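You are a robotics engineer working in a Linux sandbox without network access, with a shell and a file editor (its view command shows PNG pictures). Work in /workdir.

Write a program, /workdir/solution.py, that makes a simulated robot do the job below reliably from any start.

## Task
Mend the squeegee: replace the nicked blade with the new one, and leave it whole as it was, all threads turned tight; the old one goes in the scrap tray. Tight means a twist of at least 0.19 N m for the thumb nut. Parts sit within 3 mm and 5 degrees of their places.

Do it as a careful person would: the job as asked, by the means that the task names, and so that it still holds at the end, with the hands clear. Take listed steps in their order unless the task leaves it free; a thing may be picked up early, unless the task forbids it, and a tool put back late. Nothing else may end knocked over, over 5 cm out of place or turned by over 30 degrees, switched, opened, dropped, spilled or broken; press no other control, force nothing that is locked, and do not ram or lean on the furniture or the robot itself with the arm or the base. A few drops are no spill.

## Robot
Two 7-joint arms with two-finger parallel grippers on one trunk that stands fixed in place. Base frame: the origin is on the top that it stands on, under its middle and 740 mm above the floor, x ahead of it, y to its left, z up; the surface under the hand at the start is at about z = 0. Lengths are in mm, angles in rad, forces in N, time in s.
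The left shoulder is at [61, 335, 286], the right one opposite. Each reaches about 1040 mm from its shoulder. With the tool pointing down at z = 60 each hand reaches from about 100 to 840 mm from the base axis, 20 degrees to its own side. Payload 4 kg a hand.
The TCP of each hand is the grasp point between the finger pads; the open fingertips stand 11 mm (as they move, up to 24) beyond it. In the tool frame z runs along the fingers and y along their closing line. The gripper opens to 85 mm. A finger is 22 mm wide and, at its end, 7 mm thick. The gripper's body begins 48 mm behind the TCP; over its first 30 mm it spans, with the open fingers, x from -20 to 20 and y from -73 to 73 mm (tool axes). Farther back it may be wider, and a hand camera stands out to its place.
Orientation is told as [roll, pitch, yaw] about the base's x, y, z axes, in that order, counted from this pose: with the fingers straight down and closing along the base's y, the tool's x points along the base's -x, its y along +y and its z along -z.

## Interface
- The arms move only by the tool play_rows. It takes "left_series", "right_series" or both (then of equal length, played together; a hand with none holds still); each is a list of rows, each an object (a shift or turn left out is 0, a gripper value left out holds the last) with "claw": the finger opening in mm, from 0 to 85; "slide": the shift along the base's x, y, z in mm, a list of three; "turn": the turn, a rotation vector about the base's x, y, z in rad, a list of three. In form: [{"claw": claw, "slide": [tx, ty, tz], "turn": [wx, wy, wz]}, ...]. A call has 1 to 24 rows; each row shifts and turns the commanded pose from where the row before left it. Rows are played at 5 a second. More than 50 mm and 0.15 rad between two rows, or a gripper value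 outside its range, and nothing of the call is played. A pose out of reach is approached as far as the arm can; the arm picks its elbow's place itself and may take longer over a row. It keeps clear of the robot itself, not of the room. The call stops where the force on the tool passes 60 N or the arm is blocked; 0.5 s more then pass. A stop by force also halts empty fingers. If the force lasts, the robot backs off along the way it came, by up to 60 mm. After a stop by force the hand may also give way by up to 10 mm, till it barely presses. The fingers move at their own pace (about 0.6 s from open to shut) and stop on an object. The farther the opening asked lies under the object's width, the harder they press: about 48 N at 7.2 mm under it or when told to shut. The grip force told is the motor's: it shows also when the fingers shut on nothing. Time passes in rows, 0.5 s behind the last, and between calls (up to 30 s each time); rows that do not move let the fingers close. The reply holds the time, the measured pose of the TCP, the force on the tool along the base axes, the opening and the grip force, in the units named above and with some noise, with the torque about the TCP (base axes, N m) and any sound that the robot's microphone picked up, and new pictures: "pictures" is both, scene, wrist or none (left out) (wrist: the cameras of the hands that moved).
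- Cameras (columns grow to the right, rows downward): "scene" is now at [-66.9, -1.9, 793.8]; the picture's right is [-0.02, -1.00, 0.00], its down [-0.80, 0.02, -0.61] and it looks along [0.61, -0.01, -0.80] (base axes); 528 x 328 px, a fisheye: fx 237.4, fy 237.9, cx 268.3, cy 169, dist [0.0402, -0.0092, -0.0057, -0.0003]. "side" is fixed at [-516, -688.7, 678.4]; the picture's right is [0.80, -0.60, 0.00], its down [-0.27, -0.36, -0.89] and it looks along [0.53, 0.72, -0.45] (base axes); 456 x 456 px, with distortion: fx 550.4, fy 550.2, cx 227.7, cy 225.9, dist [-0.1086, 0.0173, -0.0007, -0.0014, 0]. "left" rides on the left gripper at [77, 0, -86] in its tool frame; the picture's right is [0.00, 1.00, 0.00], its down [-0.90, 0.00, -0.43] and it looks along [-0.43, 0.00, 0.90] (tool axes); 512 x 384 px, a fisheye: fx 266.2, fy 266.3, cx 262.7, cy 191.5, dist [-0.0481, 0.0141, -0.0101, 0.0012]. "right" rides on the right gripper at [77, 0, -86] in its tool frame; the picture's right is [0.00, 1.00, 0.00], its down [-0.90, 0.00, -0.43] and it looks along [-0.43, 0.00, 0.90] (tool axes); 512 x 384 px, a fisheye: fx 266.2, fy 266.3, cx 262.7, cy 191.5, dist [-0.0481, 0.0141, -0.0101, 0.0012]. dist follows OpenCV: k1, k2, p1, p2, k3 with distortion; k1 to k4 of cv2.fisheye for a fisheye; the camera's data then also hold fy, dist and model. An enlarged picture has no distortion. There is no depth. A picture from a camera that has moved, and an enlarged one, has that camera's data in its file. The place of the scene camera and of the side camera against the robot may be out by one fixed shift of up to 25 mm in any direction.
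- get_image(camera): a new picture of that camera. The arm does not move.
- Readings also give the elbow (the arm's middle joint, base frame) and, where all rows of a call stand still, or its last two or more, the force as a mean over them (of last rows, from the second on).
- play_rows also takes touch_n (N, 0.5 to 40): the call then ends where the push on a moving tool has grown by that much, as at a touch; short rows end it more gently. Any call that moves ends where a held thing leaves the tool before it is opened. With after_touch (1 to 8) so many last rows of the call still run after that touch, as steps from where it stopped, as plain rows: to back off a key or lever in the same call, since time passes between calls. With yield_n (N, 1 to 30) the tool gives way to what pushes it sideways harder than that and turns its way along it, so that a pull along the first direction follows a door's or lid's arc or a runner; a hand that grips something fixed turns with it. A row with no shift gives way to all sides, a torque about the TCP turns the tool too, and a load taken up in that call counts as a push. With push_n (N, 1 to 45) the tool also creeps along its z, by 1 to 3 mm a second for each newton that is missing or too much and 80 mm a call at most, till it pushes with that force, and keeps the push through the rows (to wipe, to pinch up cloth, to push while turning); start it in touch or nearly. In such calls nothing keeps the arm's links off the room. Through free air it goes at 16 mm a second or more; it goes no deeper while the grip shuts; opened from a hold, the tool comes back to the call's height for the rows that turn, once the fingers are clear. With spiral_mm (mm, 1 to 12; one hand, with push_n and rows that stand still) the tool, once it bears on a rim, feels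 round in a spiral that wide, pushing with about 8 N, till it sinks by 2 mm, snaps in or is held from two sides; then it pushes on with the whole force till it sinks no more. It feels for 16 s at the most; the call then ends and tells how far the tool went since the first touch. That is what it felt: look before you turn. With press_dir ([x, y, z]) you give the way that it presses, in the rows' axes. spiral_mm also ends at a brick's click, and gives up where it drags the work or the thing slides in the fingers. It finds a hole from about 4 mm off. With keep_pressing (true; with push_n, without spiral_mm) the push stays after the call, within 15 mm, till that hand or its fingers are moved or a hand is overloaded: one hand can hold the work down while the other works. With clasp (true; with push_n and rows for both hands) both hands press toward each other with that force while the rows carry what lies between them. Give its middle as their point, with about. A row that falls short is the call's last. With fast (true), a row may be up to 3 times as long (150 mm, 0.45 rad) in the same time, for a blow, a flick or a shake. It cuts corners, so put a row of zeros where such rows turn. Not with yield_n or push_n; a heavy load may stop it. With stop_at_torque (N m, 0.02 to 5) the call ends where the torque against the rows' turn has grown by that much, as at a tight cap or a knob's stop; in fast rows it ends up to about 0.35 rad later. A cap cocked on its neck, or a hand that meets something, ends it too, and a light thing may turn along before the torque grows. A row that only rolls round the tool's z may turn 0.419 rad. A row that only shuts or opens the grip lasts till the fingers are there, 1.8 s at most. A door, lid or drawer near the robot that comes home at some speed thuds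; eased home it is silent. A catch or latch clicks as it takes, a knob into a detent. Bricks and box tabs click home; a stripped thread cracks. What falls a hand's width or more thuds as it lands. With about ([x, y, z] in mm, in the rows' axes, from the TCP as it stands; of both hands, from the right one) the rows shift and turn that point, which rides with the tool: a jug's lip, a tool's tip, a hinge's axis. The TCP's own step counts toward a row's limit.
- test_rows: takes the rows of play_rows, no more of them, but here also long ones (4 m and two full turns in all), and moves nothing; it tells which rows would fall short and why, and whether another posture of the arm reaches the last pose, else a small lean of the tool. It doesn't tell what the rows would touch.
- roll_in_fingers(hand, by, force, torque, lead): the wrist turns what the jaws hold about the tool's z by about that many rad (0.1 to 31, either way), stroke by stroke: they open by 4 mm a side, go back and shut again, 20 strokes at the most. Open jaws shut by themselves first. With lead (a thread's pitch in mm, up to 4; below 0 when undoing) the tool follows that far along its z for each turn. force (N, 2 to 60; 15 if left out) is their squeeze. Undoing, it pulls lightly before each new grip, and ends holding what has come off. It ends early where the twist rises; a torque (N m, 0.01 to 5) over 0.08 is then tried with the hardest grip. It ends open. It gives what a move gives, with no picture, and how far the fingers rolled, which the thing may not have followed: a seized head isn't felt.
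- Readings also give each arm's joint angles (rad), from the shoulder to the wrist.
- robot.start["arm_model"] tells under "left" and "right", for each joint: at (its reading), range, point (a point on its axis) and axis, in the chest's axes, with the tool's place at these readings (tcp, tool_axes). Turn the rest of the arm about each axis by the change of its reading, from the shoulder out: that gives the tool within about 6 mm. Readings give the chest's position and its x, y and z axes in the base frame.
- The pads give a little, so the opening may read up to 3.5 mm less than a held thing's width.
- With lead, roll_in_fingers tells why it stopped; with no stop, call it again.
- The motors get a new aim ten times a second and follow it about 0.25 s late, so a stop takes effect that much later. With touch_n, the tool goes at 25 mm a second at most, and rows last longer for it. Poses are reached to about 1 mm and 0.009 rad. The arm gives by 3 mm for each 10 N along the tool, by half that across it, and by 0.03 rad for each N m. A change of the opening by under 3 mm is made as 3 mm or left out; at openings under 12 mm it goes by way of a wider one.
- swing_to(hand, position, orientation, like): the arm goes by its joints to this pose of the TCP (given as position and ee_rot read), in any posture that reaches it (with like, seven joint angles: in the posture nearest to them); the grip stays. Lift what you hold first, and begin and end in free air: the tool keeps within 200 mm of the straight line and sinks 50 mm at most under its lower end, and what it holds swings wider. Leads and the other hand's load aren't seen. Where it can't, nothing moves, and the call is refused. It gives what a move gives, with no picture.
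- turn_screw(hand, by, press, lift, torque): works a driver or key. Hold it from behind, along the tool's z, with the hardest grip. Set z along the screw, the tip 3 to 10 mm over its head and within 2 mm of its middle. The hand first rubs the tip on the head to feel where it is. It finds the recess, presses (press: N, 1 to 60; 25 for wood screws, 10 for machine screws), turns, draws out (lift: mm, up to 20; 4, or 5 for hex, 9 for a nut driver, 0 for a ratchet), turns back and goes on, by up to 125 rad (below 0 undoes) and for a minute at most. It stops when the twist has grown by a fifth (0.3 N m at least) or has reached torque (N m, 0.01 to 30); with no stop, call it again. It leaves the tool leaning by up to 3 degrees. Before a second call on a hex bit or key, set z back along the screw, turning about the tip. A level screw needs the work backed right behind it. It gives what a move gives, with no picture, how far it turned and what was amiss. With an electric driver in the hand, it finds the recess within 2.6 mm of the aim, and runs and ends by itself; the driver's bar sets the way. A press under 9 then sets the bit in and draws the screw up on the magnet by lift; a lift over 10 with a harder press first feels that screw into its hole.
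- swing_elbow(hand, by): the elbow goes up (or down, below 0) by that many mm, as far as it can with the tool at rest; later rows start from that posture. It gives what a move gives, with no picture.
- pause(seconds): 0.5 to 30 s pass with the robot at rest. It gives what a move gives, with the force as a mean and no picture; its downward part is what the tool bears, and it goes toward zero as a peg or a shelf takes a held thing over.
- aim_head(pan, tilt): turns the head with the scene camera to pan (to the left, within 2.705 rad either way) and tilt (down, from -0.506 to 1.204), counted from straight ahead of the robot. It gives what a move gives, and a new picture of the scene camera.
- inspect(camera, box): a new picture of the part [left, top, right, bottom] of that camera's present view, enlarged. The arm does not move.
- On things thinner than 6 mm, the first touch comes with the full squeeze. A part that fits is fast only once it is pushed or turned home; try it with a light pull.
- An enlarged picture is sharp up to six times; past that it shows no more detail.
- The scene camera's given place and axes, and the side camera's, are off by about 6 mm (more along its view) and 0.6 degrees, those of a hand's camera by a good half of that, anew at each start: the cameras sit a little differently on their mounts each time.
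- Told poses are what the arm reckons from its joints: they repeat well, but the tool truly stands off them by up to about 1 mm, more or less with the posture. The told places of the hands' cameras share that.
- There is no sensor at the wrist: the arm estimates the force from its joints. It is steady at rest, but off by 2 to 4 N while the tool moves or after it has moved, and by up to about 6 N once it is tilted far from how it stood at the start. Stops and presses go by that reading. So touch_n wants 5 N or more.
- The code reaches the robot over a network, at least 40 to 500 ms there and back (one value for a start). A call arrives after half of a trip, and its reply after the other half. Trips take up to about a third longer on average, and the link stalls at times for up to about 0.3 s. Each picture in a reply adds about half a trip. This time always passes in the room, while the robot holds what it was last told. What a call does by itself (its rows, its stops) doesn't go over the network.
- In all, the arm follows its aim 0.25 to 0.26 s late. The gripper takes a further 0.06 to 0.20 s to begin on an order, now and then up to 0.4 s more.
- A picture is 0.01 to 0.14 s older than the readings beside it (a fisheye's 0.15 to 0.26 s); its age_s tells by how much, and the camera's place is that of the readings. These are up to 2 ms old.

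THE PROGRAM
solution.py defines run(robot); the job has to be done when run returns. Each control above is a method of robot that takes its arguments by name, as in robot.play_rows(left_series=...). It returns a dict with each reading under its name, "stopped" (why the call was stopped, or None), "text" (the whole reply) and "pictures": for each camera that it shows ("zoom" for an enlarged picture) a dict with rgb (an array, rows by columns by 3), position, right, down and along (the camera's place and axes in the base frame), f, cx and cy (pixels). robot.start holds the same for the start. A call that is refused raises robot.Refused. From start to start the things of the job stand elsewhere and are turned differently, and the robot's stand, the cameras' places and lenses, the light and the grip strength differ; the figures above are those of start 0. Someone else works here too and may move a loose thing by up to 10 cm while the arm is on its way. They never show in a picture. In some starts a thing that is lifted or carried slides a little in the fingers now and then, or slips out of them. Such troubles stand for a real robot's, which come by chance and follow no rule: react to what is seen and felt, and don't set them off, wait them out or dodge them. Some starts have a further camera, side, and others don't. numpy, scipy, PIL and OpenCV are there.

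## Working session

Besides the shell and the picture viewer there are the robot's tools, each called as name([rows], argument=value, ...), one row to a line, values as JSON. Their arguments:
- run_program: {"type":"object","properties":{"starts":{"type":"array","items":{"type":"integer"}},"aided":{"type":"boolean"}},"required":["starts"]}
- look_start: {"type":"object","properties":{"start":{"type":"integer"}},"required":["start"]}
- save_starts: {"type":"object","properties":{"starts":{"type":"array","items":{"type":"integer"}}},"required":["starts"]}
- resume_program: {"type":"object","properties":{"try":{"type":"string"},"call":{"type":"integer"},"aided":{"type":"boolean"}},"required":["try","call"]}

Start 0 reads:
time: 0.0
left_position: [465.4, 481.8, 294.1]
left_ee_rot: [0.0, 0.002, 0.002]
left_force: [-0.1, 0.1, -0.2]
left_wrist_torque: [0.0, -0.01, 0.0]
left_finger_gap: 85.1
left_grasp_force: 0.0
left_joint angles: [0.124, 0.351, 0.688, 1.541, -0.225, 1.333, -2.555]
left_elbow: [208.1, 318.0, 680.0]
right_position: [371.9, 56.3, 345.9]
right_ee_rot: [0.0, 0.0, 0.002]
right_force: [0.1, 0.0, 0.0]
right_wrist_torque: [0.01, 0.02, 0.0]
right_finger_gap: 85.1
right_grasp_force: 0.1
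right_joint angles: [0.948, 0.445, 0.103, 1.157, -0.045, 1.541, 2.288]
right_elbow: [171.0, -185.1, 664.9]
chest position: [0.1, -0.1, 285.9]
chest axes: [[1.0, 0.0, 0.0], [0.0, 1.0, 0.0], [0.0, 0.0, 1.0]]
head pan, tilt: [-0.021, 0.92]
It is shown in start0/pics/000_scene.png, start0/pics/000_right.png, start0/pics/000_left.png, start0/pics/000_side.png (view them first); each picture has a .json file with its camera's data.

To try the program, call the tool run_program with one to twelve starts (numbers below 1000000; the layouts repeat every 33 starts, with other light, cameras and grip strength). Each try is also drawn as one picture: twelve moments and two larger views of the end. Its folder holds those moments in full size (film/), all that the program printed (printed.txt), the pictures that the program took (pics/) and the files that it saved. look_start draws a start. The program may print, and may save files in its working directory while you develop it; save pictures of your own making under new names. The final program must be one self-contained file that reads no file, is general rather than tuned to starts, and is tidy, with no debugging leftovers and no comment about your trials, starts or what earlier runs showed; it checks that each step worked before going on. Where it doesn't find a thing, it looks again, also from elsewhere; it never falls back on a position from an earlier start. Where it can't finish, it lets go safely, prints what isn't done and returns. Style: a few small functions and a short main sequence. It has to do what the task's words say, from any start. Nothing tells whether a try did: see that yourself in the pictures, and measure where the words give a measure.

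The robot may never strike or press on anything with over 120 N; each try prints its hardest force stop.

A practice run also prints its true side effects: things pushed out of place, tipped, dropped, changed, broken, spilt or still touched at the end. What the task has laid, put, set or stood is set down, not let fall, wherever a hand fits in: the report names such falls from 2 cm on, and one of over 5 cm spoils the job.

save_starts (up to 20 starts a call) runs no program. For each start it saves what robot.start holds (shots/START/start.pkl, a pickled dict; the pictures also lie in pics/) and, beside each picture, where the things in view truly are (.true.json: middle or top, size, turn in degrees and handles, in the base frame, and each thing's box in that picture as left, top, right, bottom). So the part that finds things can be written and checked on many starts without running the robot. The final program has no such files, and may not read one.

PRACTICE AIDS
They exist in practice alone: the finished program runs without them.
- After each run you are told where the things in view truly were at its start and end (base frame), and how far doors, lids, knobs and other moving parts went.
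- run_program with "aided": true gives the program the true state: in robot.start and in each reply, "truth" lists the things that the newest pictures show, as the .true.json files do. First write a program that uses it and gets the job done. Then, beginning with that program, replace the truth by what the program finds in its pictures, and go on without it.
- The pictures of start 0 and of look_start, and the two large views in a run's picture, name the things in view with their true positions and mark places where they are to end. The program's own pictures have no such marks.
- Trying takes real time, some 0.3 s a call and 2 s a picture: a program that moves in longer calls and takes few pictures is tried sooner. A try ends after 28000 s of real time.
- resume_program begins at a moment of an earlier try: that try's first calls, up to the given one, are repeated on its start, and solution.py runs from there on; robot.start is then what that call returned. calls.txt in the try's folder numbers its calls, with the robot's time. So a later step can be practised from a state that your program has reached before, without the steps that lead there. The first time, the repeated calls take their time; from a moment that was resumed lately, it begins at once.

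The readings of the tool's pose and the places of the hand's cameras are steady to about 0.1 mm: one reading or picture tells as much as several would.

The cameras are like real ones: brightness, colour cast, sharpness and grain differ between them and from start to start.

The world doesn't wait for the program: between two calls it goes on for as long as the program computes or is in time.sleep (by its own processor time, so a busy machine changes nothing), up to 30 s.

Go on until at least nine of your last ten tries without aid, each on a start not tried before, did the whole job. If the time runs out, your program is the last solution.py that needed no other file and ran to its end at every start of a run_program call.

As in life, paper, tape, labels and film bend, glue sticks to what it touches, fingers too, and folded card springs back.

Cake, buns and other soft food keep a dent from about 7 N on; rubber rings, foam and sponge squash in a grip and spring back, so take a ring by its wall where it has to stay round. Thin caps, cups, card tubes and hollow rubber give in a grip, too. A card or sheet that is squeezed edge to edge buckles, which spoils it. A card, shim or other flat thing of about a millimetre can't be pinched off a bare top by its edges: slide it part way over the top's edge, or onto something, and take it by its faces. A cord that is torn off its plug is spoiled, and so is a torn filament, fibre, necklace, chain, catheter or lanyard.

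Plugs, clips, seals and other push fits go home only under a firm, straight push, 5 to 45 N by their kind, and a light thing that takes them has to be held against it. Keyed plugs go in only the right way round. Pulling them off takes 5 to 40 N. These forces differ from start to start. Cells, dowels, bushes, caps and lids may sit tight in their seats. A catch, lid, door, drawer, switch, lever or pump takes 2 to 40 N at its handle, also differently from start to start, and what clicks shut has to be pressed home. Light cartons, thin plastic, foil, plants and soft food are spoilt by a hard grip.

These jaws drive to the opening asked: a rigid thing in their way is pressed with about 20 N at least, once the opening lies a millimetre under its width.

```bash
cd /workdir; ls -laR . | head -50; for f in start0/pics/*.json; do echo $f; cat $f; echo; done; nproc; python3 -c "import cv2,scipy,numpy;print(cv2.__version__,scipy.__version__,numpy.__version__)"
```

```text
.:
total 16
drwxr-xr-x  4 agent agent 4096 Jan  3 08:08 .
drwxr-xr-x 22 root  root  4096 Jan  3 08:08 ..
drwxr-xr-x  2 agent agent 4096 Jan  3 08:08 pics
drwxr-xr-x  3 agent agent 4096 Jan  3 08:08 start0

./pics:
total 8
drwxr-xr-x 2 agent agent 4096 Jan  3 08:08 .
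drwxr-xr-x 4 agent agent 4096 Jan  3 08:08 ..

./start0:
total 12
drwxr-xr-x 3 agent agent 4096 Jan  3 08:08 .
drwxr-xr-x 4 agent agent 4096 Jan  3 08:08 ..
drwxr-xr-x 2 agent agent 4096 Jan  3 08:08 pics

./start0/pics:
total 1124
drwxr-xr-x 2 agent agent   4096 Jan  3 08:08 .
drwxr-xr-x 3 agent agent   4096 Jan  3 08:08 ..
-rw-r--r-- 1 agent agent    270 Jan  1  1970 000_left.json
-rw-r--r-- 1 agent agent 294643 Jan  1  1970 000_left.png
-rw-r--r-- 1 agent agent    268 Jan  1  1970 000_right.json
-rw-r--r-- 1 agent agent 257519 Jan  1  1970 000_right.png
-rw-r--r-- 1 agent agent    272 Jan  1  1970 000_scene.json
-rw-r--r-- 1 agent agent 275922 Jan  1  1970 000_scene.png
-rw-r--r-- 1 agent agent    277 Jan  1  1970 000_side.json
-rw-r--r-- 1 agent agent 292419 Jan  1  1970 000_side.png
start0/pics/000_left.json
{"position": [387.5, 482.3, 381.6], "right": [-0.0016, 1.0, -0.0005], "down": [0.9027, 0.0017, 0.4304], "along": [0.4304, 0.0002, -0.9027], "f": 266.2, "cx": 262.7, "cy": 191.5, "fy": 266.3, "dist": [-0.0481, 0.0141, -0.0101, 0.0012], "model": "fisheye", "age_s": 0.165}
start0/pics/000_right.json
{"position": [294.9, 54.9, 433.4], "right": [-0.0009, 1.0, 0.0003], "down": [0.9022, 0.0007, 0.4315], "along": [0.4315, 0.0007, -0.9022], "f": 266.2, "cx": 262.7, "cy": 191.5, "fy": 266.3, "dist": [-0.0481, 0.0141, -0.0101, 0.0012], "model": "fisheye", "age_s": 0.166}
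start0/pics/000_scene.json
{"position": [-66.9, -1.9, 793.8], "right": [-0.0206, -0.9998, 0.0], "down": [-0.7952, 0.0164, -0.6061], "along": [0.606, -0.0125, -0.7954], "f": 237.4, "cx": 268.3, "cy": 169.0, "fy": 237.9, "dist": [0.0402, -0.0092, -0.0057, -0.0003], "model": "fisheye", "age_s": 0.232}
start0/pics/000_side.json
{"position": [-516.0, -688.7, 678.4], "right": [0.8009, -0.5988, 0.0], "down": [-0.2693, -0.3601, -0.8932], "along": [0.5349, 0.7154, -0.4497], "f": 550.4, "cx": 227.7, "cy": 225.9, "fy": 550.2, "dist": [-0.1086, 0.0173, -0.0007, -0.0014, 0], "model": "radial", "age_s": 0.097}
2
4.12.0 1.16.1 2.3.5
```

View /workdir/start0/pics/000_scene.png

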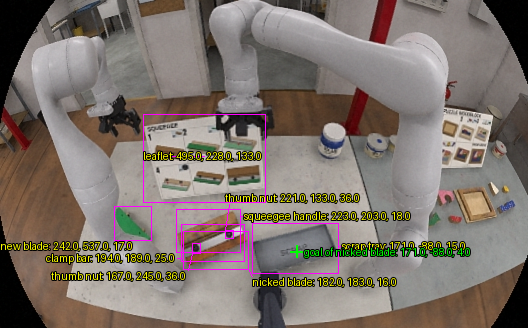

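View /workdir/start0/pics/000_right.png

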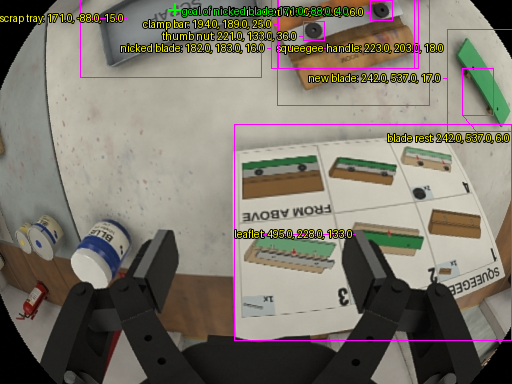

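View /workdir/start0/pics/000_left.png

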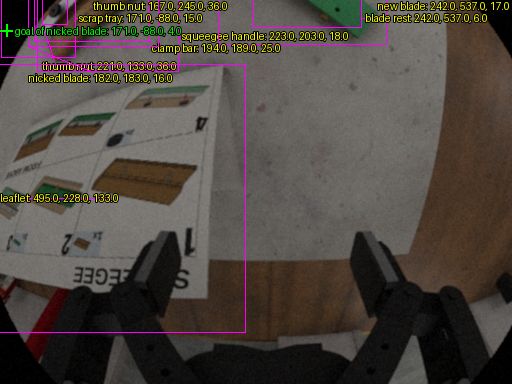

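View /workdir/start0/pics/000_side.png

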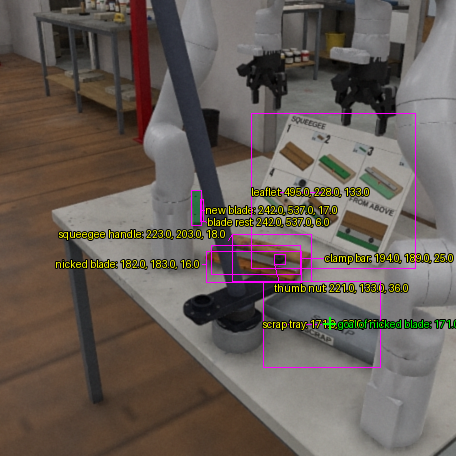

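save_starts(starts=[0,1,2,3,4,5,6,7,8,9,10,11,12,13,14,15,16,17,18,19])

```text
shots/0: start.pkl, pics/000_scene.true.json, pics/000_right.true.json, pics/000_left.true.json, pics/000_side.true.json
shots/1: start.pkl, pics/000_scene.true.json, pics/000_right.true.json, pics/000_left.true.json, pics/000_side.true.json
shots/2: start.pkl, pics/000_scene.true.json, pics/000_right.true.json, pics/000_left.true.json, pics/000_side.true.json
shots/3: start.pkl, pics/000_scene.true.json, pics/000_right.true.json, pics/000_left.true.json, pics/000_side.true.json
shots/4: start.pkl, pics/000_scene.true.json, pics/000_right.true.json, pics/000_left.true.json, pics/000_side.true.json
shots/5: start.pkl, pics/000_scene.true.json, pics/000_right.true.json, pics/000_left.true.json, pics/000_side.true.json
shots/6: start.pkl, pics/000_scene.true.json, pics/000_right.true.json, pics/000_left.true.json, pics/000_side.true.json
shots/7: start.pkl, pics/000_scene.true.json, pics/000_right.true.json, pics/000_left.true.json, pics/000_side.true.json
shots/8: start.pkl, pics/000_scene.true.json, pics/000_right.true.json, pics/000_left.true.json, pics/000_side.true.json
shots/9: start.pkl, pics/000_scene.true.json, pics/000_right.true.json, pics/000_left.true.json, pics/000_side.true.json
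shots/10: start.pkl, pics/000_scene.true.json, pics/000_right.true.json, pics/000_left.true.json, pics/000_side.true.json
shots/11: start.pkl, pics/000_scene.true.json, pics/000_right.true.json, pics/000_left.true.json, pics/000_side.true.json
shots/12: start.pkl, pics/000_scene.true.json, pics/000_right.true.json, pics/000_left.true.json, pics/000_side.true.json
shots/13: start.pkl, pics/000_scene.true.json, pics/000_right.true.json, pics/000_left.true.json, pics/000_side.true.json
shots/14: start.pkl, pics/000_scene.true.json, pics/000_right.true.json, pics/000_left.true.json, pics/000_side.true.json
shots/15: start.pkl, pics/000_scene.true.json, pics/000_right.true.json, pics/000_left.true.json, pics/000_side.true.json
shots/16: start.pkl, pics/000_scene.true.json, pics/000_right.true.json, pics/000_left.true.json, pics/000_side.true.json
shots/17: start.pkl, pics/000_scene.true.json, pics/000_right.true.json, pics/000_left.true.json, pics/000_side.true.json
shots/18: start.pkl, pics/000_scene.true.json, pics/000_right.true.json, pics/000_left.true.json, pics/000_side.true.json
shots/19: start.pkl, pics/000_scene.true.json, pics/000_right.true.json, pics/000_left.true.json, pics/000_side.true.json
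```

```bash
cd /workdir; ls -R shots | head -40; cat shots/0/pics/*scene.true.json
```

```text
shots:
0
1
10
11
12
13
14
15
16
17
18
19
2
3
4
5
6
7
8
9

shots/0:
pics
start.pkl

shots/0/pics:
000_left.json
000_left.png
000_left.true.json
000_right.json
000_right.png
000_right.true.json
000_scene.json
000_scene.png
000_scene.true.json
000_side.json
000_side.png
000_side.true.json

{"time_s": 0.0, "things": [{"name": "squeegee handle", "centre": [223.0, 203.0, 18.0], "size": [220.0, 104.0, 37.0], "yaw": -64.0, "tilt": 0, "foot_top_z": [-1.0, 37.0], "box": [176, 209, 240, 252]}, {"name": "new blade", "centre": [242.0, 537.0, 17.0], "size": [220.0, 56.0, 9.0], "yaw": -124.0, "tilt": 0, "foot_top_z": [12.0, 21.0], "box": [114, 206, 151, 240]}, {"name": "clamp bar", "centre": [194.0, 189.0, 25.0], "size": [220.0, 30.0, 8.0], "yaw": -64.0, "tilt": 0, "foot_top_z": [21.0, 29.0], "box": [181, 224, 244, 261]}, {"name": "thumb nut", "centre": [167.0, 245.0, 36.0], "size": [26.0, 26.0, 15.0], "yaw": -64.0, "tilt": 0, "foot_top_z": [29.0, 44.0], "box": [192, 243, 200, 253]}, {"name": "thumb nut", "centre": [221.0, 133.0, 36.0], "size": [26.0, 26.0, 15.0], "yaw": -64.0, "tilt": 0, "foot_top_z": [29.0, 44.0], "box": [225, 230, 233, 238]}, {"name": "nicked blade", "centre": [182.0, 183.0, 16.0], "size": [220.0, 56.0, 9.0], "yaw": -64.0, "tilt": 0, "foot_top_z": [12.0, 21.0], "box": [183, 231, 248, 269]}, {"name": "scrap", "top": [171.0, -88.0, 4.0], "size": [264.0, 109.0], "yaw": -77.0}, {"name": "leaflet", "centre": [495.0, 228.0, 133.0], "size": [420.0, 193.0, 265.0], "yaw": -83.0, "tilt": 0, "foot_top_z": [0.0, 265.0], "box": [143, 114, 265, 202]}, {"name": "blade rest", "centre": [242.0, 537.0, 6.0], "size": [122.0, 70.0, 12.0], "yaw": -124.0, "tilt": 0, "foot_top_z": [0.0, 12.0]},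 {"name": "scrap tray", "centre": [171.0, -88.0, 15.0], "size": [270.0, 115.0, 30.0], "yaw": -77.0, "tilt": 0, "foot_top_z": [0.0, 30.0], "box": [252, 223, 338, 273]}]}
```

save_starts(starts=[20,21,22,23,24,25,26,27,28,29,30,31,32])

```text
shots/20: start.pkl, pics/000_scene.true.json, pics/000_right.true.json, pics/000_left.true.json, pics/000_side.true.json
shots/21: start.pkl, pics/000_scene.true.json, pics/000_right.true.json, pics/000_left.true.json, pics/000_side.true.json
shots/22: start.pkl, pics/000_scene.true.json, pics/000_right.true.json, pics/000_left.true.json, pics/000_side.true.json
shots/23: start.pkl, pics/000_scene.true.json, pics/000_right.true.json, pics/000_left.true.json, pics/000_side.true.json
shots/24: start.pkl, pics/000_scene.true.json, pics/000_right.true.json, pics/000_left.true.json, pics/000_side.true.json
shots/25: start.pkl, pics/000_scene.true.json, pics/000_right.true.json, pics/000_left.true.json, pics/000_side.true.json
shots/26: start.pkl, pics/000_scene.true.json, pics/000_right.true.json, pics/000_left.true.json, pics/000_side.true.json
shots/27: start.pkl, pics/000_scene.true.json, pics/000_right.true.json, pics/000_left.true.json, pics/000_side.true.json
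shots/28: start.pkl, pics/000_scene.true.json, pics/000_right.true.json, pics/000_left.true.json, pics/000_side.true.json
shots/29: start.pkl, pics/000_scene.true.json, pics/000_right.true.json, pics/000_left.true.json, pics/000_side.true.json
shots/30: start.pkl, pics/000_scene.true.json, pics/000_right.true.json, pics/000_left.true.json, pics/000_side.true.json
shots/31: start.pkl, pics/000_scene.true.json, pics/000_right.true.json, pics/000_left.true.json, pics/000_side.true.json
shots/32: start.pkl, pics/000_scene.true.json, pics/000_right.true.json, pics/000_left.true.json, pics/000_side.true.json
```

```bash
cd /workdir; cat > /tmp/a.py <<'E'
import json,pickle,glob
for s in range(33):
    T={}
    st=pickle.load(open(f'shots/{s}/start.pkl','rb'))
    for f in glob.glob(f'shots/{s}/pics/*.true.json'):
        for t in json.load(open(f))['things']:
            T[(t['name'],tuple(t.get('centre',t.get('top'))))]=t
    print('==',s,list(st['pictures']),'L',st['left_position'],'R',st['right_position'],st['chest position'] if 'chest position' in st else '')
    for k,t in sorted(T.items()):
        if k[0] in('scrap',):continue
        print('  ',k[0][:9],[int(x) for x in k[1]],[int(x) for x in t['size']],int(t['yaw']),end=';')
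    print()
print(st.keys()); print(st['arm_model']); print(st['text'])
E
python3 /tmp/a.py
```

```text
== 0 ['scene', 'right', 'left', 'side'] L [465.4, 481.8, 294.1] R [371.9, 56.3, 345.9] [0.1, -0.1, 285.9]
   blade res [242, 537, 6] [122, 70, 12] -124;   clamp bar [194, 189, 25] [220, 30, 8] -64;   leaflet [495, 228, 133] [420, 193, 265] -83;   new blade [242, 537, 17] [220, 56, 9] -124;   nicked bl [182, 183, 16] [220, 56, 9] -64;   scrap tra [171, -88, 15] [270, 115, 30] -77;   squeegee  [223, 203, 18] [220, 104, 37] -64;   thumb nut [167, 245, 36] [26, 26, 15] -64;   thumb nut [221, 133, 36] [26, 26, 15] -64;
== 1 ['scene', 'right', 'left', 'side'] L [401.6, 224.4, 340.4] R [449.4, -96.8, 304.8] [-0.0, -0.2, 285.7]
   blade res [236, 302, 6] [122, 70, 12] -74;   clamp bar [272, 44, 25] [220, 30, 8] -75;   leaflet [536, 135, 133] [420, 193, 265] -91;   new blade [236, 302, 17] [220, 56, 9] -74;   nicked bl [259, 41, 16] [220, 56, 9] -75;   scrap tra [236, -289, 15] [270, 115, 30] -82;   screen in [570, -438, 65] [104, 99, 130] -102;   squeegee  [304, 53, 18] [220, 104, 37] -75;   thumb nut [256, 104, 36] [26, 26, 15] -75;   thumb nut [288, -16, 36] [26, 26, 15] -75;
== 2 ['scene', 'right', 'left', 'side'] L [376.1, -14.1, 246.8] R [468.6, -513.6, 295.4] [0.1, -0.2, 285.7]
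   blade res [220, 179, 6] [122, 70, 12] -115;   clamp bar [187, -101, 25] [220, 30, 8] -123;   leaflet [486, -44, 133] [420, 193, 265] -98;   new blade [220, 179, 17] [220, 56, 9] -115;   nicked bl [176, -94, 16] [220, 56, 9] -123;   relief in [570, -812, 35] [102, 102, 70] -84;   scrap tra [312, -444, 15] [270, 115, 30] -85;   screen in [570, -588, 65] [104, 99, 130] -102;   squeegee  [215, -119, 18] [220, 104, 37] -123;   thumb nut [153, -153, 36] [26, 26, 15] -123;   thumb nut [221, -49, 36] [26, 26, 15] -123;
== 3 ['scene', 'right', 'left', 'side'] L [499.2, 216.4, 256.1] R [440.9, -132.3, 322.7] [-0.2, 0.1, 285.8]
   blade res [270, 279, 6] [122, 70, 12] -123;   clamp bar [201, 31, 25] [220, 30, 8] -110;   leaflet [581, -22, 133] [420, 193, 265] -96;   new blade [270, 279, 17] [220, 56, 9] -123;   nicked bl [188, 36, 16] [220, 56, 9] -110;   scrap tra [222, -299, 15] [270, 115, 30] -102;   squeegee  [232, 20, 18] [220, 104, 37] -110;   thumb nut [180, -27, 36] [26, 26, 15] -110;   thumb nut [222, 89, 36] [26, 26, 15] -110;
== 4 ['scene', 'right', 'left', 'side'] L [542.1, 41.5, 284.1] R [480.2, -557.1, 310.2] [0.2, -0.1, 285.9]
   clamp bar [300, -102, 25] [220, 30, 8] -155;   leaflet [572, -114, 133] [420, 193, 265] -93;   new blade [126, 155, 17] [220, 56, 9] -83;   nicked bl [295, -90, 16] [220, 56, 9] -155;   relief in [620, -812, 35] [102, 102, 70] -84;   scrap tra [278, -413, 15] [270, 115, 30] -74;   screen in [620, -588, 65] [104, 99, 130] -102;   squeegee  [314, -132, 18] [220, 104, 37] -155;   thumb nut [244, -128, 36] [26, 26, 15] -155;   thumb nut [357, -76, 36] [26, 26, 15] -155;
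== 5 ['scene', 'right', 'left', 'side'] L [409.9, 551.0, 350.4] R [375.6, 24.0, 346.8] [0.1, 0.2, 285.8]
   blade res [168, 480, 6] [122, 70, 12] -71;   clamp bar [279, 187, 25] [220, 30, 8] -140;   leaflet [578, 287, 133] [420, 193, 265] -87;   new blade [168, 480, 17] [220, 56, 9] -71;   nicked bl [270, 197, 16] [220, 56, 9] -140;   scrap tra [147, -124, 15] [270, 115, 30] -94;   squeegee  [300, 162, 18] [220, 104, 37] -140;   thumb nut [231, 147, 36] [26, 26, 15] -140;   thumb nut [326, 227, 36] [26, 26, 15] -140;
== 6 ['scene', 'right', 'left', 'side'] L [416.0, 196.2, 286.5] R [433.6, -153.9, 278.3] [0.0, 0.3, 285.8]
   blade res [225, 337, 6] [122, 70, 12] -61;   clamp bar [236, 23, 25] [220, 30, 8] -102;   leaflet [535, 91, 133] [420, 193, 265] -76;   new blade [225, 337, 17] [220, 56, 9] -61;   nicked bl [224, 25, 16] [220, 56, 9] -102;   scrap tra [372, -352, 15] [270, 115, 30] -63;   screen in [620, -488, 65] [104, 99, 130] -102;   squeegee  [269, 16, 18] [220, 104, 37] -102;   thumb nut [224, -38, 36] [26, 26, 15] -102;   thumb nut [250, 83, 36] [26, 26, 15] -102;
== 7 ['scene', 'right', 'left', 'side'] L [433.2, 154.8, 283.1] R [417.4, -193.0, 346.8] [-0.1, -0.0, 285.8]
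   blade res [334, 253, 6] [122, 70, 12] -101;   clamp bar [321, -25, 25] [220, 30, 8] -61;   leaflet [599, -102, 133] [420, 193, 265] -91;   new blade [334, 253, 17] [220, 56, 9] -101;   nicked bl [309, -32, 16] [220, 56, 9] -60;   scrap tra [230, -377, 15] [270, 115, 30] -116;   squeegee  [349, -9, 18] [220, 104, 37] -60;   thumb nut [290, 29, 36] [26, 26, 15] -60;   thumb nut [351, -79, 36] [26, 26, 15] -60;
== 8 ['scene', 'right', 'left', 'side'] L [437.1, 142.1, 251.5] R [414.0, -198.7, 330.0] [0.0, 0.1, 285.8]
   blade res [288, 256, 6] [122, 70, 12] -52;   clamp bar [142, 2, 25] [220, 30, 8] -100;   leaflet [533, -72, 133] [420, 193, 265] -91;   new blade [288, 256, 17] [220, 56, 9] -52;   nicked bl [130, 4, 16] [220, 56, 9] -100;   scrap tra [298, -328, 15] [270, 115, 30] -72;   screen in [620, -488, 65] [104, 99, 130] -102;   squeegee  [175, -4, 18] [220, 104, 37] -100;   thumb nut [132, -59, 36] [26, 26, 15] -100;   thumb nut [153, 63, 36] [26, 26, 15] -100;
== 9 ['scene', 'right', 'left', 'side'] L [406.3, 421.1, 281.4] R [376.0, -12.7, 249.2] [-0.1, 0.2, 285.8]
   blade res [180, 217, 6] [122, 70, 12] -79;   clamp bar [379, 140, 25] [220, 30, 8] -97;   leaflet [605, 43, 133] [420, 193, 265] -89;   new blade [180, 217, 17] [220, 56, 9] -79;   nicked bl [366, 142, 16] [220, 56, 9] -97;   scrap tra [201, -131, 15] [270, 115, 30] 156;   squeegee  [412, 136, 18] [220, 104, 37] -97;   thumb nut [372, 79, 36] [26, 26, 15] -97;   thumb nut [387, 202, 36] [26, 26, 15] -97;
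== 10 ['scene', 'right', 'left', 'side'] L [449.9, 96.6, 272.1] R [445.7, -311.3, 284.2] [0.0, -0.0, 285.9]
   blade res [318, 254, 6] [122, 70, 12] -84;   clamp bar [271, -79, 25] [220, 30, 8] -73;   leaflet [573, -70, 133] [420, 193, 265] -89;   new blade [318, 254, 17] [220, 56, 9] -84;   nicked bl [259, -83, 16] [220, 56, 9] -73;   scrap tra [305, -390, 15] [270, 115, 30] -105;   screen in [620, -538, 65] [104, 99, 130] -102;   squeegee  [303, -69, 18] [220, 104, 37] -73;   thumb nut [254, -20, 36] [26, 26, 15] -73;   thumb nut [289, -138, 36] [26, 26, 15] -73;
== 11 ['scene', 'right', 'left', 'side'] L [428.6, 165.8, 325.4] R [494.0, -226.4, 246.8] [0.1, 0.0, 285.9]
   blade res [252, 322, 6] [122, 70, 12] -87;   clamp bar [243, -13, 25] [220, 30, 8] -91;   leaflet [493, 63, 133] [420, 193, 265] -96;   new blade [252, 322, 17] [220, 56, 9] -87;   nicked bl [230, -13, 16] [220, 56, 9] -91;   scrap tra [362, -338, 15] [270, 115, 30] -116;   screen in [620, -488, 65] [104, 99, 130] -102;   squeegee  [276, -13, 18] [220, 104, 37] -91;   thumb nut [243, -75, 36] [26, 26, 15] -91;   thumb nut [244, 49, 36] [26, 26, 15] -91;
== 12 ['scene', 'right', 'left', 'side'] L [425.3, 173.2, 304.7] R [400.7, -226.1, 282.5] [0.1, 0.1, 285.7]
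   blade res [252, 302, 6] [122, 70, 12] -84;   clamp bar [245, -37, 25] [220, 30, 8] -65;   leaflet [505, 39, 133] [420, 193, 265] -92;   new blade [252, 302, 17] [220, 56, 9] -84;   nicked bl [234, -43, 16] [220, 56, 9] -65;   scrap tra [300, -332, 15] [270, 115, 30] -81;   screen in [620, -488, 65] [104, 99, 130] -102;   squeegee  [275, -23, 18] [220, 104, 37] -65;   thumb nut [220, 19, 36] [26, 26, 15] -65;   thumb nut [272, -93, 36] [26, 26, 15] -65;
== 13 ['scene', 'right', 'left', 'side'] L [436.4, 145.1, 333.0] R [437.2, -142.6, 257.0] [-0.0, 0.1, 285.7]
   blade res [188, 299, 6] [122, 70, 12] -91;   clamp bar [233, 16, 25] [220, 30, 8] -102;   leaflet [577, 9, 133] [420, 193, 265] -85;   new blade [188, 299, 17] [220, 56, 9] -91;   nicked bl [220, 18, 16] [220, 56, 9] -101;   scrap tra [369, -345, 15] [270, 115, 30] -93;   screen in [620, -488, 65] [104, 99, 130] -102;   squeegee  [265, 9, 18] [220, 104, 37] -101;   thumb nut [220, -45, 36] [26, 26, 15] -101;   thumb nut [245, 76, 36] [26, 26, 15] -101;
== 14 ['scene', 'right', 'left', 'side'] L [397.9, 593.8, 351.7] R [376.1, 0.7, 301.3] [0.1, 0.0, 285.7]
   blade res [198, 501, 6] [122, 70, 12] -117;   clamp bar [206, 220, 25] [220, 30, 8] -99;   leaflet [477, 146, 133] [420, 193, 265] -76;   new blade [198, 501, 17] [220, 56, 9] -117;   nicked bl [194, 222, 16] [220, 56, 9] -99;   scrap tra [185, -90, 15] [270, 115, 30] -81;   screen in [620, -288, 65] [104, 99, 130] -102;   squeegee  [239, 215, 18] [220, 104, 37] -99;   thumb nut [197, 158, 36] [26, 26, 15] -99;   thumb nut [216, 281, 36] [26, 26, 15] -99;
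== 15 ['scene', 'right', 'left', 'side'] L [450.6, 304.3, 321.2] R [443.3, -122.4, 268.7] [-0.0, -0.0, 285.8]
   blade res [254, 340, 6] [122, 70, 12] -101;   clamp bar [233, 50, 25] [220, 30, 8] -132;   leaflet [573, 25, 133] [420, 193, 265] -83;   new blade [254, 340, 17] [220, 56, 9] -101;   nicked bl [223, 58, 16] [220, 56, 9] -132;   scrap tra [235, -283, 15] [270, 115, 30] -111;   squeegee  [257, 28, 18] [220, 104, 37] -132;   thumb nut [192, 3, 36] [26, 26, 15] -132;   thumb nut [274, 96, 36] [26, 26, 15] -132;
== 16 ['scene', 'right', 'left', 'side'] L [428.4, 167.6, 313.1] R [491.9, -231.8, 260.4] [-0.3, 0.1, 285.8]
   blade res [307, 305, 6] [122, 70, 12] -100;   clamp bar [291, 16, 25] [220, 30, 8] -17;   leaflet [544, -46, 133] [420, 193, 265] -93;   new blade [307, 305, 17] [220, 56, 9] -100;   nicked bl [288, 4, 16] [220, 56, 9] -17;   scrap tra [301, -349, 15] [270, 115, 30] -112;   screen in [620, -488, 65] [104, 99, 130] -102;   squeegee  [301, 48, 18] [220, 104, 37] -17;   thumb nut [232, 35, 36] [26, 26, 15] -17;   thumb nut [351, -2, 36] [26, 26, 15] -17;
== 17 ['scene', 'right', 'left', 'side'] L [602.8, 66.1, 273.7] R [479.0, -508.9, 349.4] [0.1, -0.0, 285.9]
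   clamp bar [305, -104, 25] [220, 30, 8] -138;   leaflet [580, -83, 133] [420, 193, 265] -89;   new blade [147, 161, 17] [220, 56, 9] -87;   nicked bl [296, -94, 16] [220, 56, 9] -138;   scrap tra [345, -412, 15] [270, 115, 30] -100;   screen in [620, -588, 65] [104, 99, 130] -102;   squeegee  [327, -128, 18] [220, 104, 37] -138;   thumb nut [258, -145, 36] [26, 26, 15] -138;   thumb nut [351, -62, 36] [26, 26, 15] -138;
== 18 ['scene', 'right', 'left', 'side'] L [411.1, 204.7, 312.0] R [429.7, -165.3, 259.8] [-0.1, 0.1, 285.9]
   blade res [385, 289, 6] [122, 70, 12] -89;   clamp bar [348, 41, 25] [220, 30, 8] -98;   leaflet [579, -10, 133] [420, 193, 265] -89;   new blade [385, 289, 17] [220, 56, 9] -89;   nicked bl [335, 43, 16] [220, 56, 9] -98;   scrap tra [274, -258, 15] [270, 115, 30] -95;   screen in [620, -488, 65] [104, 99, 130] -102;   squeegee  [380, 36, 18] [220, 104, 37] -98;   thumb nut [339, -20, 36] [26, 26, 15] -98;   thumb nut [357, 103, 36] [26, 26, 15] -98;
== 19 ['scene', 'right', 'left', 'side'] L [452.9, 76.1, 351.7] R [494.7, -350.3, 242.1] [0.0, -0.0, 285.8]
   clamp bar [310, -76, 25] [220, 30, 8] -64;   leaflet [598, -91, 133] [420, 193, 265] -89;   new blade [141, 154, 17] [220, 56, 9] -90;   nicked bl [298, -82, 16] [220, 56, 9] -64;   scrap tra [291, -426, 15] [270, 115, 30] -89;   screen in [620, -588, 65] [104, 99, 130] -102;   squeegee  [340, -62, 18] [220, 104, 37] -64;   thumb nut [284, -20, 36] [26, 26, 15] -64;   thumb nut [337, -132, 36] [26, 26, 15] -64;
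== 20 ['scene', 'right', 'left', 'side'] L [537.7, 80.3, 340.3] R [470.0, -272.8, 309.3] [0.2, 0.0, 285.9]
   clamp bar [186, -25, 25] [220, 30, 8] -92;   leaflet [480, 21, 133] [420, 193, 265] -85;   new blade [164, 259, 17] [220, 56, 9] -82;   nicked bl [173, -25, 16] [220, 56, 9] -92;   scrap tra [324, -377, 15] [270, 115, 30] -101;   screen in [620, -538, 65] [104, 99, 130] -102;   squeegee  [219, -26, 18] [220, 104, 37] -92;   thumb nut [184, -87, 36] [26, 26, 15] -92;   thumb nut [189, 37, 36] [26, 26, 15] -92;
== 21 ['scene', 'right', 'left', 'side'] L [435.6, 325.5, 262.1] R [452.3, -84.3, 277.5] [0.0, 0.1, 285.8]
   blade res [293, 331, 6] [122, 70, 12] -105;   clamp bar [238, 51, 25] [220, 30, 8] -47;   leaflet [512, 8, 133] [420, 193, 265] -90;   new blade [293, 331, 17] [220, 56, 9] -105;   nicked bl [228, 42, 16] [220, 56, 9] -47;   scrap tra [325, -298, 15] [270, 115, 30] -97;   screen in [570, -438, 65] [104, 99, 130] -102;   squeegee  [262, 74, 18] [220, 104, 37] -47;   thumb nut [195, 96, 36] [26, 26, 15] -47;   thumb nut [280, 6, 36] [26, 26, 15] -47;
== 22 ['scene', 'right', 'left', 'side'] L [430.8, 159.4, 324.4] R [479.6, -255.8, 251.8] [-0.1, 0.0, 285.8]
   blade res [250, 292, 6] [122, 70, 12] -90;   clamp bar [250, -8, 25] [220, 30, 8] -125;   leaflet [539, -58, 133] [420, 193, 265] -88;   new blade [250, 292, 17] [220, 56, 9] -90;   nicked bl [239, 0, 16] [220, 56, 9] -125;   scrap tra [246, -350, 15] [270, 115, 30] -71;   screen in [620, -488, 65] [104, 99, 130] -102;   squeegee  [277, -27, 18] [220, 104, 37] -125;   thumb nut [214, -59, 36] [26, 26, 15] -125;   thumb nut [285, 43, 36] [26, 26, 15] -125;
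== 23 ['scene', 'right', 'left', 'side'] L [419.4, 188.9, 256.3] R [494.2, -227.2, 272.0] [0.2, -0.2, 285.6]
   blade res [309, 327, 6] [122, 70, 12] -57;   clamp bar [320, 9, 25] [220, 30, 8] -61;   leaflet [571, -6, 133] [420, 193, 265] -88;   new blade [309, 327, 17] [220, 56, 9] -57;   nicked bl [308, 3, 16] [220, 56, 9] -61;   scrap tra [303, -344, 15] [270, 115, 30] -90;   screen in [620, -488, 65] [104, 99, 130] -102;   squeegee  [349, 26, 18] [220, 104, 37] -61;   thumb nut [289, 63, 36] [26, 26, 15] -61;   thumb nut [350, -45, 36] [26, 26, 15] -61;
== 24 ['scene', 'right', 'left', 'side'] L [375.9, -10.9, 263.9] R [355.4, -516.4, 352.0] [-0.1, 0.0, 285.7]
   blade res [120, -33, 6] [122, 70, 12] -106;   clamp bar [324, -206, 25] [220, 30, 8] -52;   leaflet [593, -170, 133] [420, 193, 265] -88;   new blade [120, -33, 17] [220, 56, 9] -106;   nicked bl [313, -214, 16] [220, 56, 9] -52;   scrap tra [294, -544, 15] [270, 115, 30] -94;   screen in [620, -688, 65] [104, 99, 130] -102;   squeegee  [350, -186, 18] [220, 104, 37] -52;   thumb nut [286, -157, 36] [26, 26, 15] -52;   thumb nut [362, -255, 36] [26, 26, 15] -52;
== 25 ['scene', 'right', 'left', 'side'] L [452.3, 79.4, 322.6] R [535.8, -420.9, 249.7] [-0.0, 0.1, 285.8]
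   clamp bar [321, -74, 25] [220, 30, 8] -134;   leaflet [590, -21, 133] [420, 193, 265] -87;   new blade [132, 96, 17] [220, 56, 9] -70;   nicked bl [312, -65, 16] [220, 56, 9] -134;   scrap tra [283, -381, 15] [270, 115, 30] -98;   screen in [620, -588, 65] [104, 99, 130] -102;   squeegee  [345, -98, 18] [220, 104, 37] -134;   thumb nut [278, -119, 36] [26, 26, 15] -134;   thumb nut [365, -30, 36] [26, 26, 15] -134;
== 26 ['scene', 'right', 'left', 'side'] L [411.2, 207.1, 319.2] R [437.7, -140.4, 253.0] [0.2, 0.0, 285.8]
   blade res [340, 308, 6] [122, 70, 12] -77;   clamp bar [300, -1, 25] [220, 30, 8] -14;   leaflet [540, 9, 133] [420, 193, 265] -90;   new blade [340, 308, 17] [220, 56, 9] -77;   nicked bl [297, -14, 16] [220, 56, 9] -14;   scrap tra [249, -316, 15] [270, 115, 30] -117;   screen in [620, -488, 65] [104, 99, 130] -102;   squeegee  [308, 31, 18] [220, 104, 37] -14;   thumb nut [240, 14, 36] [26, 26, 15] -14;   thumb nut [360, -16, 36] [26, 26, 15] -14;
== 27 ['scene', 'right', 'left', 'side'] L [412.3, 202.3, 301.2] R [441.1, -131.0, 251.3] [0.1, 0.1, 285.7]
   blade res [274, 300, 6] [122, 70, 12] -109;   clamp bar [289, 16, 25] [220, 30, 8] -34;   leaflet [570, -95, 133] [420, 193, 265] -91;   new blade [274, 300, 17] [220, 56, 9] -109;   nicked bl [281, 6, 16] [220, 56, 9] -34;   scrap tra [304, -276, 15] [270, 115, 30] -81;   screen in [620, -488, 65] [104, 99, 130] -102;   squeegee  [307, 44, 18] [220, 104, 37] -34;   thumb nut [238, 51, 36] [26, 26, 15] -34;   thumb nut [340, -19, 36] [26, 26, 15] -34;
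== 28 ['scene', 'right', 'left', 'side'] L [449.2, 604.0, 256.1] R [450.8, 89.9, 279.5] [0.1, -0.1, 286.1]
   blade res [302, 417, 6] [122, 70, 12] -64;   clamp bar [230, 138, 25] [220, 30, 8] -24;   leaflet [531, 101, 133] [420, 193, 265] -78;   new blade [302, 417, 17] [220, 56, 9] -64;   nicked bl [225, 127, 16] [220, 56, 9] -24;   scrap tra [232, -89, 15] [270, 115, 30] -167;   squeegee  [244, 169, 18] [220, 104, 37] -24;   thumb nut [174, 164, 36] [26, 26, 15] -24;   thumb nut [287, 113, 36] [26, 26, 15] -24;
== 29 ['scene', 'right', 'left', 'side'] L [478.0, 258.8, 312.5] R [437.3, -142.3, 264.4] [0.0, 0.2, 285.9]
   blade res [241, 278, 6] [122, 70, 12] -91;   clamp bar [261, 18, 25] [220, 30, 8] -99;   leaflet [522, 15, 133] [420, 193, 265] -100;   new blade [241, 278, 17] [220, 56, 9] -91;   nicked bl [248, 20, 16] [220, 56, 9] -99;   scrap tra [255, -332, 15] [270, 115, 30] -76;   screen in [620, -488, 65] [104, 99, 130] -102;   squeegee  [293, 13, 18] [220, 104, 37] -99;   thumb nut [251, -43, 36] [26, 26, 15] -99;   thumb nut [271, 79, 36] [26, 26, 15] -99;
== 30 ['scene', 'right', 'left', 'side'] L [350.9, 297.4, 346.9] R [455.3, -67.3, 247.7] [-0.1, -0.1, 285.7]
   blade res [164, 321, 6] [122, 70, 12] -92;   clamp bar [305, 80, 25] [220, 30, 8] -147;   leaflet [593, 76, 133] [420, 193, 265] -92;   new blade [164, 321, 17] [220, 56, 9] -92;   nicked bl [298, 91, 16] [220, 56, 9] -147;   scrap tra [345, -233, 15] [270, 115, 30] -114;   screen in [620, -388, 65] [104, 99, 130] -102;   squeegee  [323, 52, 18] [220, 104, 37] -147;   thumb nut [253, 46, 36] [26, 26, 15] -147;   thumb nut [357, 114, 36] [26, 26, 15] -147;
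== 31 ['scene', 'right', 'left', 'side'] L [426.1, 487.9, 252.3] R [458.6, -31.6, 244.4] [0.0, -0.0, 285.9]
   blade res [281, 394, 6] [122, 70, 12] -66;   clamp bar [124, 64, 25] [220, 30, 8] -103;   leaflet [521, -16, 133] [420, 193, 265] -93;   new blade [281, 394, 17] [220, 56, 9] -66;   nicked bl [111, 67, 16] [220, 56, 9] -103;   scrap tra [273, -231, 15] [270, 115, 30] -102;   squeegee  [156, 56, 18] [220, 104, 37] -103;   thumb nut [110, 3, 36] [26, 26, 15] -103;   thumb nut [138, 124, 36] [26, 26, 15] -103;
== 32 ['scene', 'right', 'left', 'side'] L [448.2, 105.3, 295.1] R [475.5, -262.6, 319.8] [0.0, -0.1, 285.9]
   blade res [219, 280, 6] [122, 70, 12] -102;   clamp bar [283, -46, 25] [220, 30, 8] -73;   leaflet [530, -13, 133] [420, 193, 265] -92;   new blade [219, 280, 17] [220, 56, 9] -102;   nicked bl [271, -49, 16] [220, 56, 9] -73;   scrap tra [230, -319, 15] [270, 115, 30] -85;   screen in [570, -538, 65] [104, 99, 130] -102;   squeegee  [315, -36, 18] [220, 104, 37] -73;   thumb nut [266, 14, 36] [26, 26, 15] -73;   thumb nut [301, -105, 36] [26, 26, 15] -73;
dict_keys(['stopped', 'text', 'time', 'left_position', 'left_ee_rot', 'left_force', 'left_wrist_torque', 'left_finger_gap', 'left_grasp_force', 'left_joint angles', 'left_elbow', 'right_position', 'right_ee_rot', 'right_force', 'right_wrist_torque', 'right_finger_gap', 'right_grasp_force', 'right_joint angles', 'right_elbow', 'chest position', 'chest axes', 'head pan, tilt', 'pictures', 'arm_model'])
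{'left': {'at': [0.14451, 0.40719, -0.56758, 1.45299, 0.22131, 1.34513, 2.41519], 'range': [[-3.05433, 3.05433], [-2.19911, 2.19911], [-3.05433, 3.05433], [0.03491, 2.53073], [-3.05433, 3.05433], [-2.04204, 2.04204], [-3.05433, 3.05433]], 'point': [[60.0, 330.0, -128.3], [60.8, 335.3, 0.0], [144.1, 329.6, 193.2], [222.7, 312.8, 387.8], [371.0, 173.3, 342.5], [448.2, 104.8, 318.8], [448.2, 104.8, 151.3]], 'axis': [[0.0, 0.0, -1.0], [0.144, 0.9896, 0.0], [0.3919, -0.057, 0.9182], [0.6099, 0.7633, -0.2129], [0.73, -0.6458, -0.2237], [0.6627, 0.7489, 0.001], [0.0006, 0.0008, -1.0]], 'slides': [False, False, False, False, False, False, False], 'tcp': [448.3, 104.9, 9.3], 'tool_axes': [[-1.0, -0.002, -0.0006], [-0.002, 1.0, 0.0008], [0.0006, 0.0008, -1.0]]}, 'right': {'at': [-0.62134, 0.5887, -1.3439, 1.47236, 0.57194, 1.52681, 2.43665], 'range': [[-3.05433, 3.05433], [-2.19911, 2.19911], [-3.05433, 3.05433], [0.03491, 2.53073], [-3.05433, 3.05433], [-2.04204, 2.04204], [-3.05433, 3.05433]], 'point': [[60.0, -330.0, -128.3], [56.9, -334.4, 0.0], [148.1, -407.6, 175.0], [239.7, -471.4, 353.4], [394.8, -332.1, 348.0], [475.3, -263.3, 343.5], [475.3, -263.0, 176.0]], 'axis': [[0.0, 0.0, 1.0], [0.5821, 0.8131, 0.0], [-0.4515, 0.3232, -0.8317], [-0.5279, 0.6547, 0.541], [-0.7602, -0.6483, 0.0426], [-0.6488, 0.7609, 0.0002], [-0.0008, -0.001, 1.0]], 'slides': [False, False, False, False, False, False, False], 'tcp': [475.4, -262.8, 34.0], 'tool_axes': [[-1.0, -0.0012, -0.0008], [-0.0012, 1.0, 0.001], [0.0008, 0.001, -1.0]]}}
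time: 0.0
left_position: [448.2, 105.3, 295.1]
left_ee_rot: [0.0, 0.0, 0.002]
left_force: [0.1, -0.1, 0.0]
left_wrist_torque: [0.01, 0.01, 0.0]
left_finger_gap: 85.2
left_grasp_force: 0.1
left_joint angles: [0.145, 0.407, -0.567, 1.454, 0.222, 1.346, 2.416]
left_elbow: [223.2, 313.0, 674.0]
right_position: [475.5, -262.6, 319.8]
right_ee_rot: [0.002, 0.0, 0.002]
right_force: [0.0, 0.0, -0.2]
right_wrist_torque: [0.0, 0.01, 0.0]
right_finger_gap: 85.2
right_grasp_force: 0.1
right_joint angles: [-0.621, 0.588, -1.344, 1.473, 0.572, 1.527, 2.436]
right_elbow: [239.9, -471.0, 638.9]
chest position: [0.0, -0.1, 285.9]
chest axes: [[1.0, 0.0004, 0.0], [-0.0004, 1.0, 0.0], [0.0, 0.0, 1.0]]
head pan, tilt: [0.454, 1.201]
```

```bash
cd /workdir; mkdir -p v; cat > /tmp/m.py <<'E'
import cv2,numpy as np,pickle
for k,rng in enumerate([range(0,12),range(12,24),range(24,33)]):
    ims=[]
    for s in rng:
        st=pickle.load(open(f'shots/{s}/start.pkl','rb'))
        im=st['pictures']['scene']['rgb'][:,:,::-1].copy()
        cv2.putText(im,str(s),(5,20),0,0.7,(0,255,255),2); ims.append(im)
    while len(ims)%3: ims.append(ims[0]*0)
    cv2.imwrite(f'v/scenes{k}.png',np.vstack([np.hstack(ims[i:i+3]) for i in range(0,len(ims),3)]))
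for s in range(33):
    st=pickle.load(open(f'shots/{s}/start.pkl','rb'))
    p=st['pictures']
    print(s,st['head pan, tilt'],p['scene']['position'],p['scene']['f'],p['left']['f'],p['left']['cx'],p['left']['cy'],p['left']['dist'],p['right']['f'], st['left_joint angles'][-1], st['right_joint angles'][-1])
print({k:v for k,v in p['left'].items() if k!='rgb'})
E
python3 /tmp/m.py
```

```text
0 [-0.021, 0.92] [-66.9  -1.9 793.8] 237.4 266.2 262.7 191.5 [-0.0481  0.0141 -0.0101  0.0012] 266.2 -2.555 2.288
1 [0.3, 1.082] [-84.7  23.2 779.8] 237.4 266.2 262.7 191.5 [-0.0481  0.0141 -0.0101  0.0012] 266.2 2.173 2.426
2 [-0.07, 1.143] [-87.4  -5.1 775.1] 237.4 266.2 262.7 191.5 [-0.0481  0.0141 -0.0101  0.0012] 266.2 2.292 -2.454
3 [0.197, 1.073] [-81.9  15.6 780.5] 237.4 266.2 262.7 191.5 [-0.0481  0.0141 -0.0101  0.0012] 266.2 2.56 2.433
4 [-0.157, 0.997] [-74.4 -13.6 786.9] 237.4 266.2 262.7 191.5 [-0.0481  0.0141 -0.0101  0.0012] 266.2 2.487 -2.389
5 [0.62, 1.201] [-105.5   39.   771.2] 237.4 266.2 262.7 191.5 [-0.0481  0.0141 -0.0101  0.0012] 266.2 -2.438 2.318
6 [-0.188, 1.133] [-87.3 -13.9 776. ] 237.4 266.2 262.7 191.5 [-0.0481  0.0141 -0.0101  0.0012] 266.2 2.613 2.466
7 [-0.515, 0.764] [-68.9 -51.4 809.2] 237.4 266.2 262.7 191.5 [-0.0481  0.0141 -0.0101  0.0012] 266.2 2.45 2.578
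8 [0.028, 1.045] [-77.7   2.3 782.8] 237.4 266.2 262.7 191.5 [-0.0481  0.0141 -0.0101  0.0012] 266.2 2.429 2.398
9 [0.333, 1.201] [-96.6  22.  771.2] 237.4 266.2 262.7 191.5 [-0.0481  0.0141 -0.0101  0.0012] 266.2 -2.761 2.339
10 [0.225, 0.99] [-74.9  19.5 787.6] 237.4 266.2 262.7 191.5 [-0.0481  0.0141 -0.0101  0.0012] 266.2 2.403 2.351
11 [-0.325, 1.201] [-96.4 -21.5 771.2] 237.4 266.2 262.7 191.5 [-0.0481  0.0141 -0.0101  0.0012] 266.2 2.599 2.473
12 [-0.3, 1.042] [-81.2 -24.4 783. ] 237.4 266.2 262.7 191.5 [-0.0481  0.0141 -0.0101  0.0012] 266.2 2.454 2.445
13 [-0.326, 1.045] [-82.1 -26.3 782.7] 237.4 266.2 262.7 191.5 [-0.0481  0.0141 -0.0101  0.0012] 266.2 2.496 2.436
14 [0.222, 0.932] [-70.2  20.2 792.7] 237.4 266.2 262.7 191.5 [-0.0481  0.0141 -0.0101  0.0012] 266.2 -2.344 2.321
15 [0.276, 0.782] [-60.6  28.1 807.3] 237.4 266.2 262.7 191.5 [-0.0481  0.0141 -0.0101  0.0012] 266.2 2.361 2.414
16 [-0.433, 0.73] [-63.1 -44.8 813. ] 237.4 266.2 262.7 191.5 [-0.0481  0.0141 -0.0101  0.0012] 266.2 2.566 2.457
17 [-0.463, 1.201] [-99.9 -29.9 771.3] 237.4 266.2 262.7 191.5 [-0.0481  0.0141 -0.0101  0.0012] 266.2 2.594 -2.447
18 [0.108, 1.119] [-85.2   8.1 777. ] 237.4 266.2 262.7 191.5 [-0.0481  0.0141 -0.0101  0.0012] 266.2 2.253 2.473
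19 [-0.171, 0.991] [-74.3 -14.9 787.3] 237.4 266.2 262.7 191.5 [-0.0481  0.0141 -0.0101  0.0012] 266.2 2.435 -2.67
20 [-0.208, 1.201] [-94.3 -13.9 771.2] 237.4 266.2 262.7 191.5 [-0.0481  0.0141 -0.0101  0.0012] 266.2 2.508 2.409
21 [0.204, 1.122] [-86.6  15.2 776.7] 237.4 266.2 262.7 191.5 [-0.0481  0.0141 -0.0101  0.0012] 266.2 2.468 2.398
22 [-0.297, 1.133] [-89.4 -21.6 776. ] 237.4 266.2 262.7 191.5 [-0.0481  0.0141 -0.0101  0.0012] 266.2 2.508 2.538
23 [0.326, 0.808] [-63.8  32.6 804.7] 237.4 266.2 262.7 191.5 [-0.0481  0.0141 -0.0101  0.0012] 266.2 2.573 2.435
24 [-0.454, 1.201] [-99.7 -29.4 771.3] 237.4 266.2 262.7 191.5 [-0.0481  0.0141 -0.0101  0.0012] 266.2 2.381 -2.525
25 [-0.11, 1.068] [-80.3  -8.8 781. ] 237.4 266.2 262.7 191.5 [-0.0481  0.0141 -0.0101  0.0012] 266.2 2.463 -2.553
26 [-0.349, 0.752] [-61.1 -36.  810.4] 237.4 266.2 262.7 191.5 [-0.0481  0.0141 -0.0101  0.0012] 266.2 2.445 2.426
27 [0.002, 1.04] [-7.730e+01  2.000e-01  7.832e+02] 237.4 266.2 262.7 191.5 [-0.0481  0.0141 -0.0101  0.0012] 266.2 2.66 2.398
28 [0.091, 1.005] [-74.6   7.8 786.1] 237.4 266.2 262.7 191.5 [-0.0481  0.0141 -0.0101  0.0012] 266.2 -2.389 2.32
29 [0.215, 0.744] [-56.5  22.5 811.4] 237.4 266.2 262.7 191.5 [-0.0481  0.0141 -0.0101  0.0012] 266.2 2.712 2.449
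30 [-0.155, 1.063] [-80.4 -12.5 781.3] 237.4 266.2 262.7 191.5 [-0.0481  0.0141 -0.0101  0.0012] 266.2 2.384 2.398
31 [0.506, 0.911] [-78.   45.5 794.6] 237.4 266.2 262.7 191.5 [-0.0481  0.0141 -0.0101  0.0012] 266.2 -2.506 2.416
32 [0.454, 1.201] [-99.7  29.4 771.3] 237.4 266.2 262.7 191.5 [-0.0481  0.0141 -0.0101  0.0012] 266.2 2.416 2.436
{'position': array([370.7, 105.2, 382.1]), 'right': array([-0.0034,  1.    ,  0.001 ]), 'down': array([0.9025, 0.0027, 0.4305]), 'along': array([ 0.4305,  0.0024, -0.9025]), 'f': 266.2, 'cx': 262.7, 'cy': 191.5, 'fy': 266.3, 'dist': array([-0.0481,  0.0141, -0.0101,  0.0012]), 'model': 'fisheye', 'age_s': 0.194}
```

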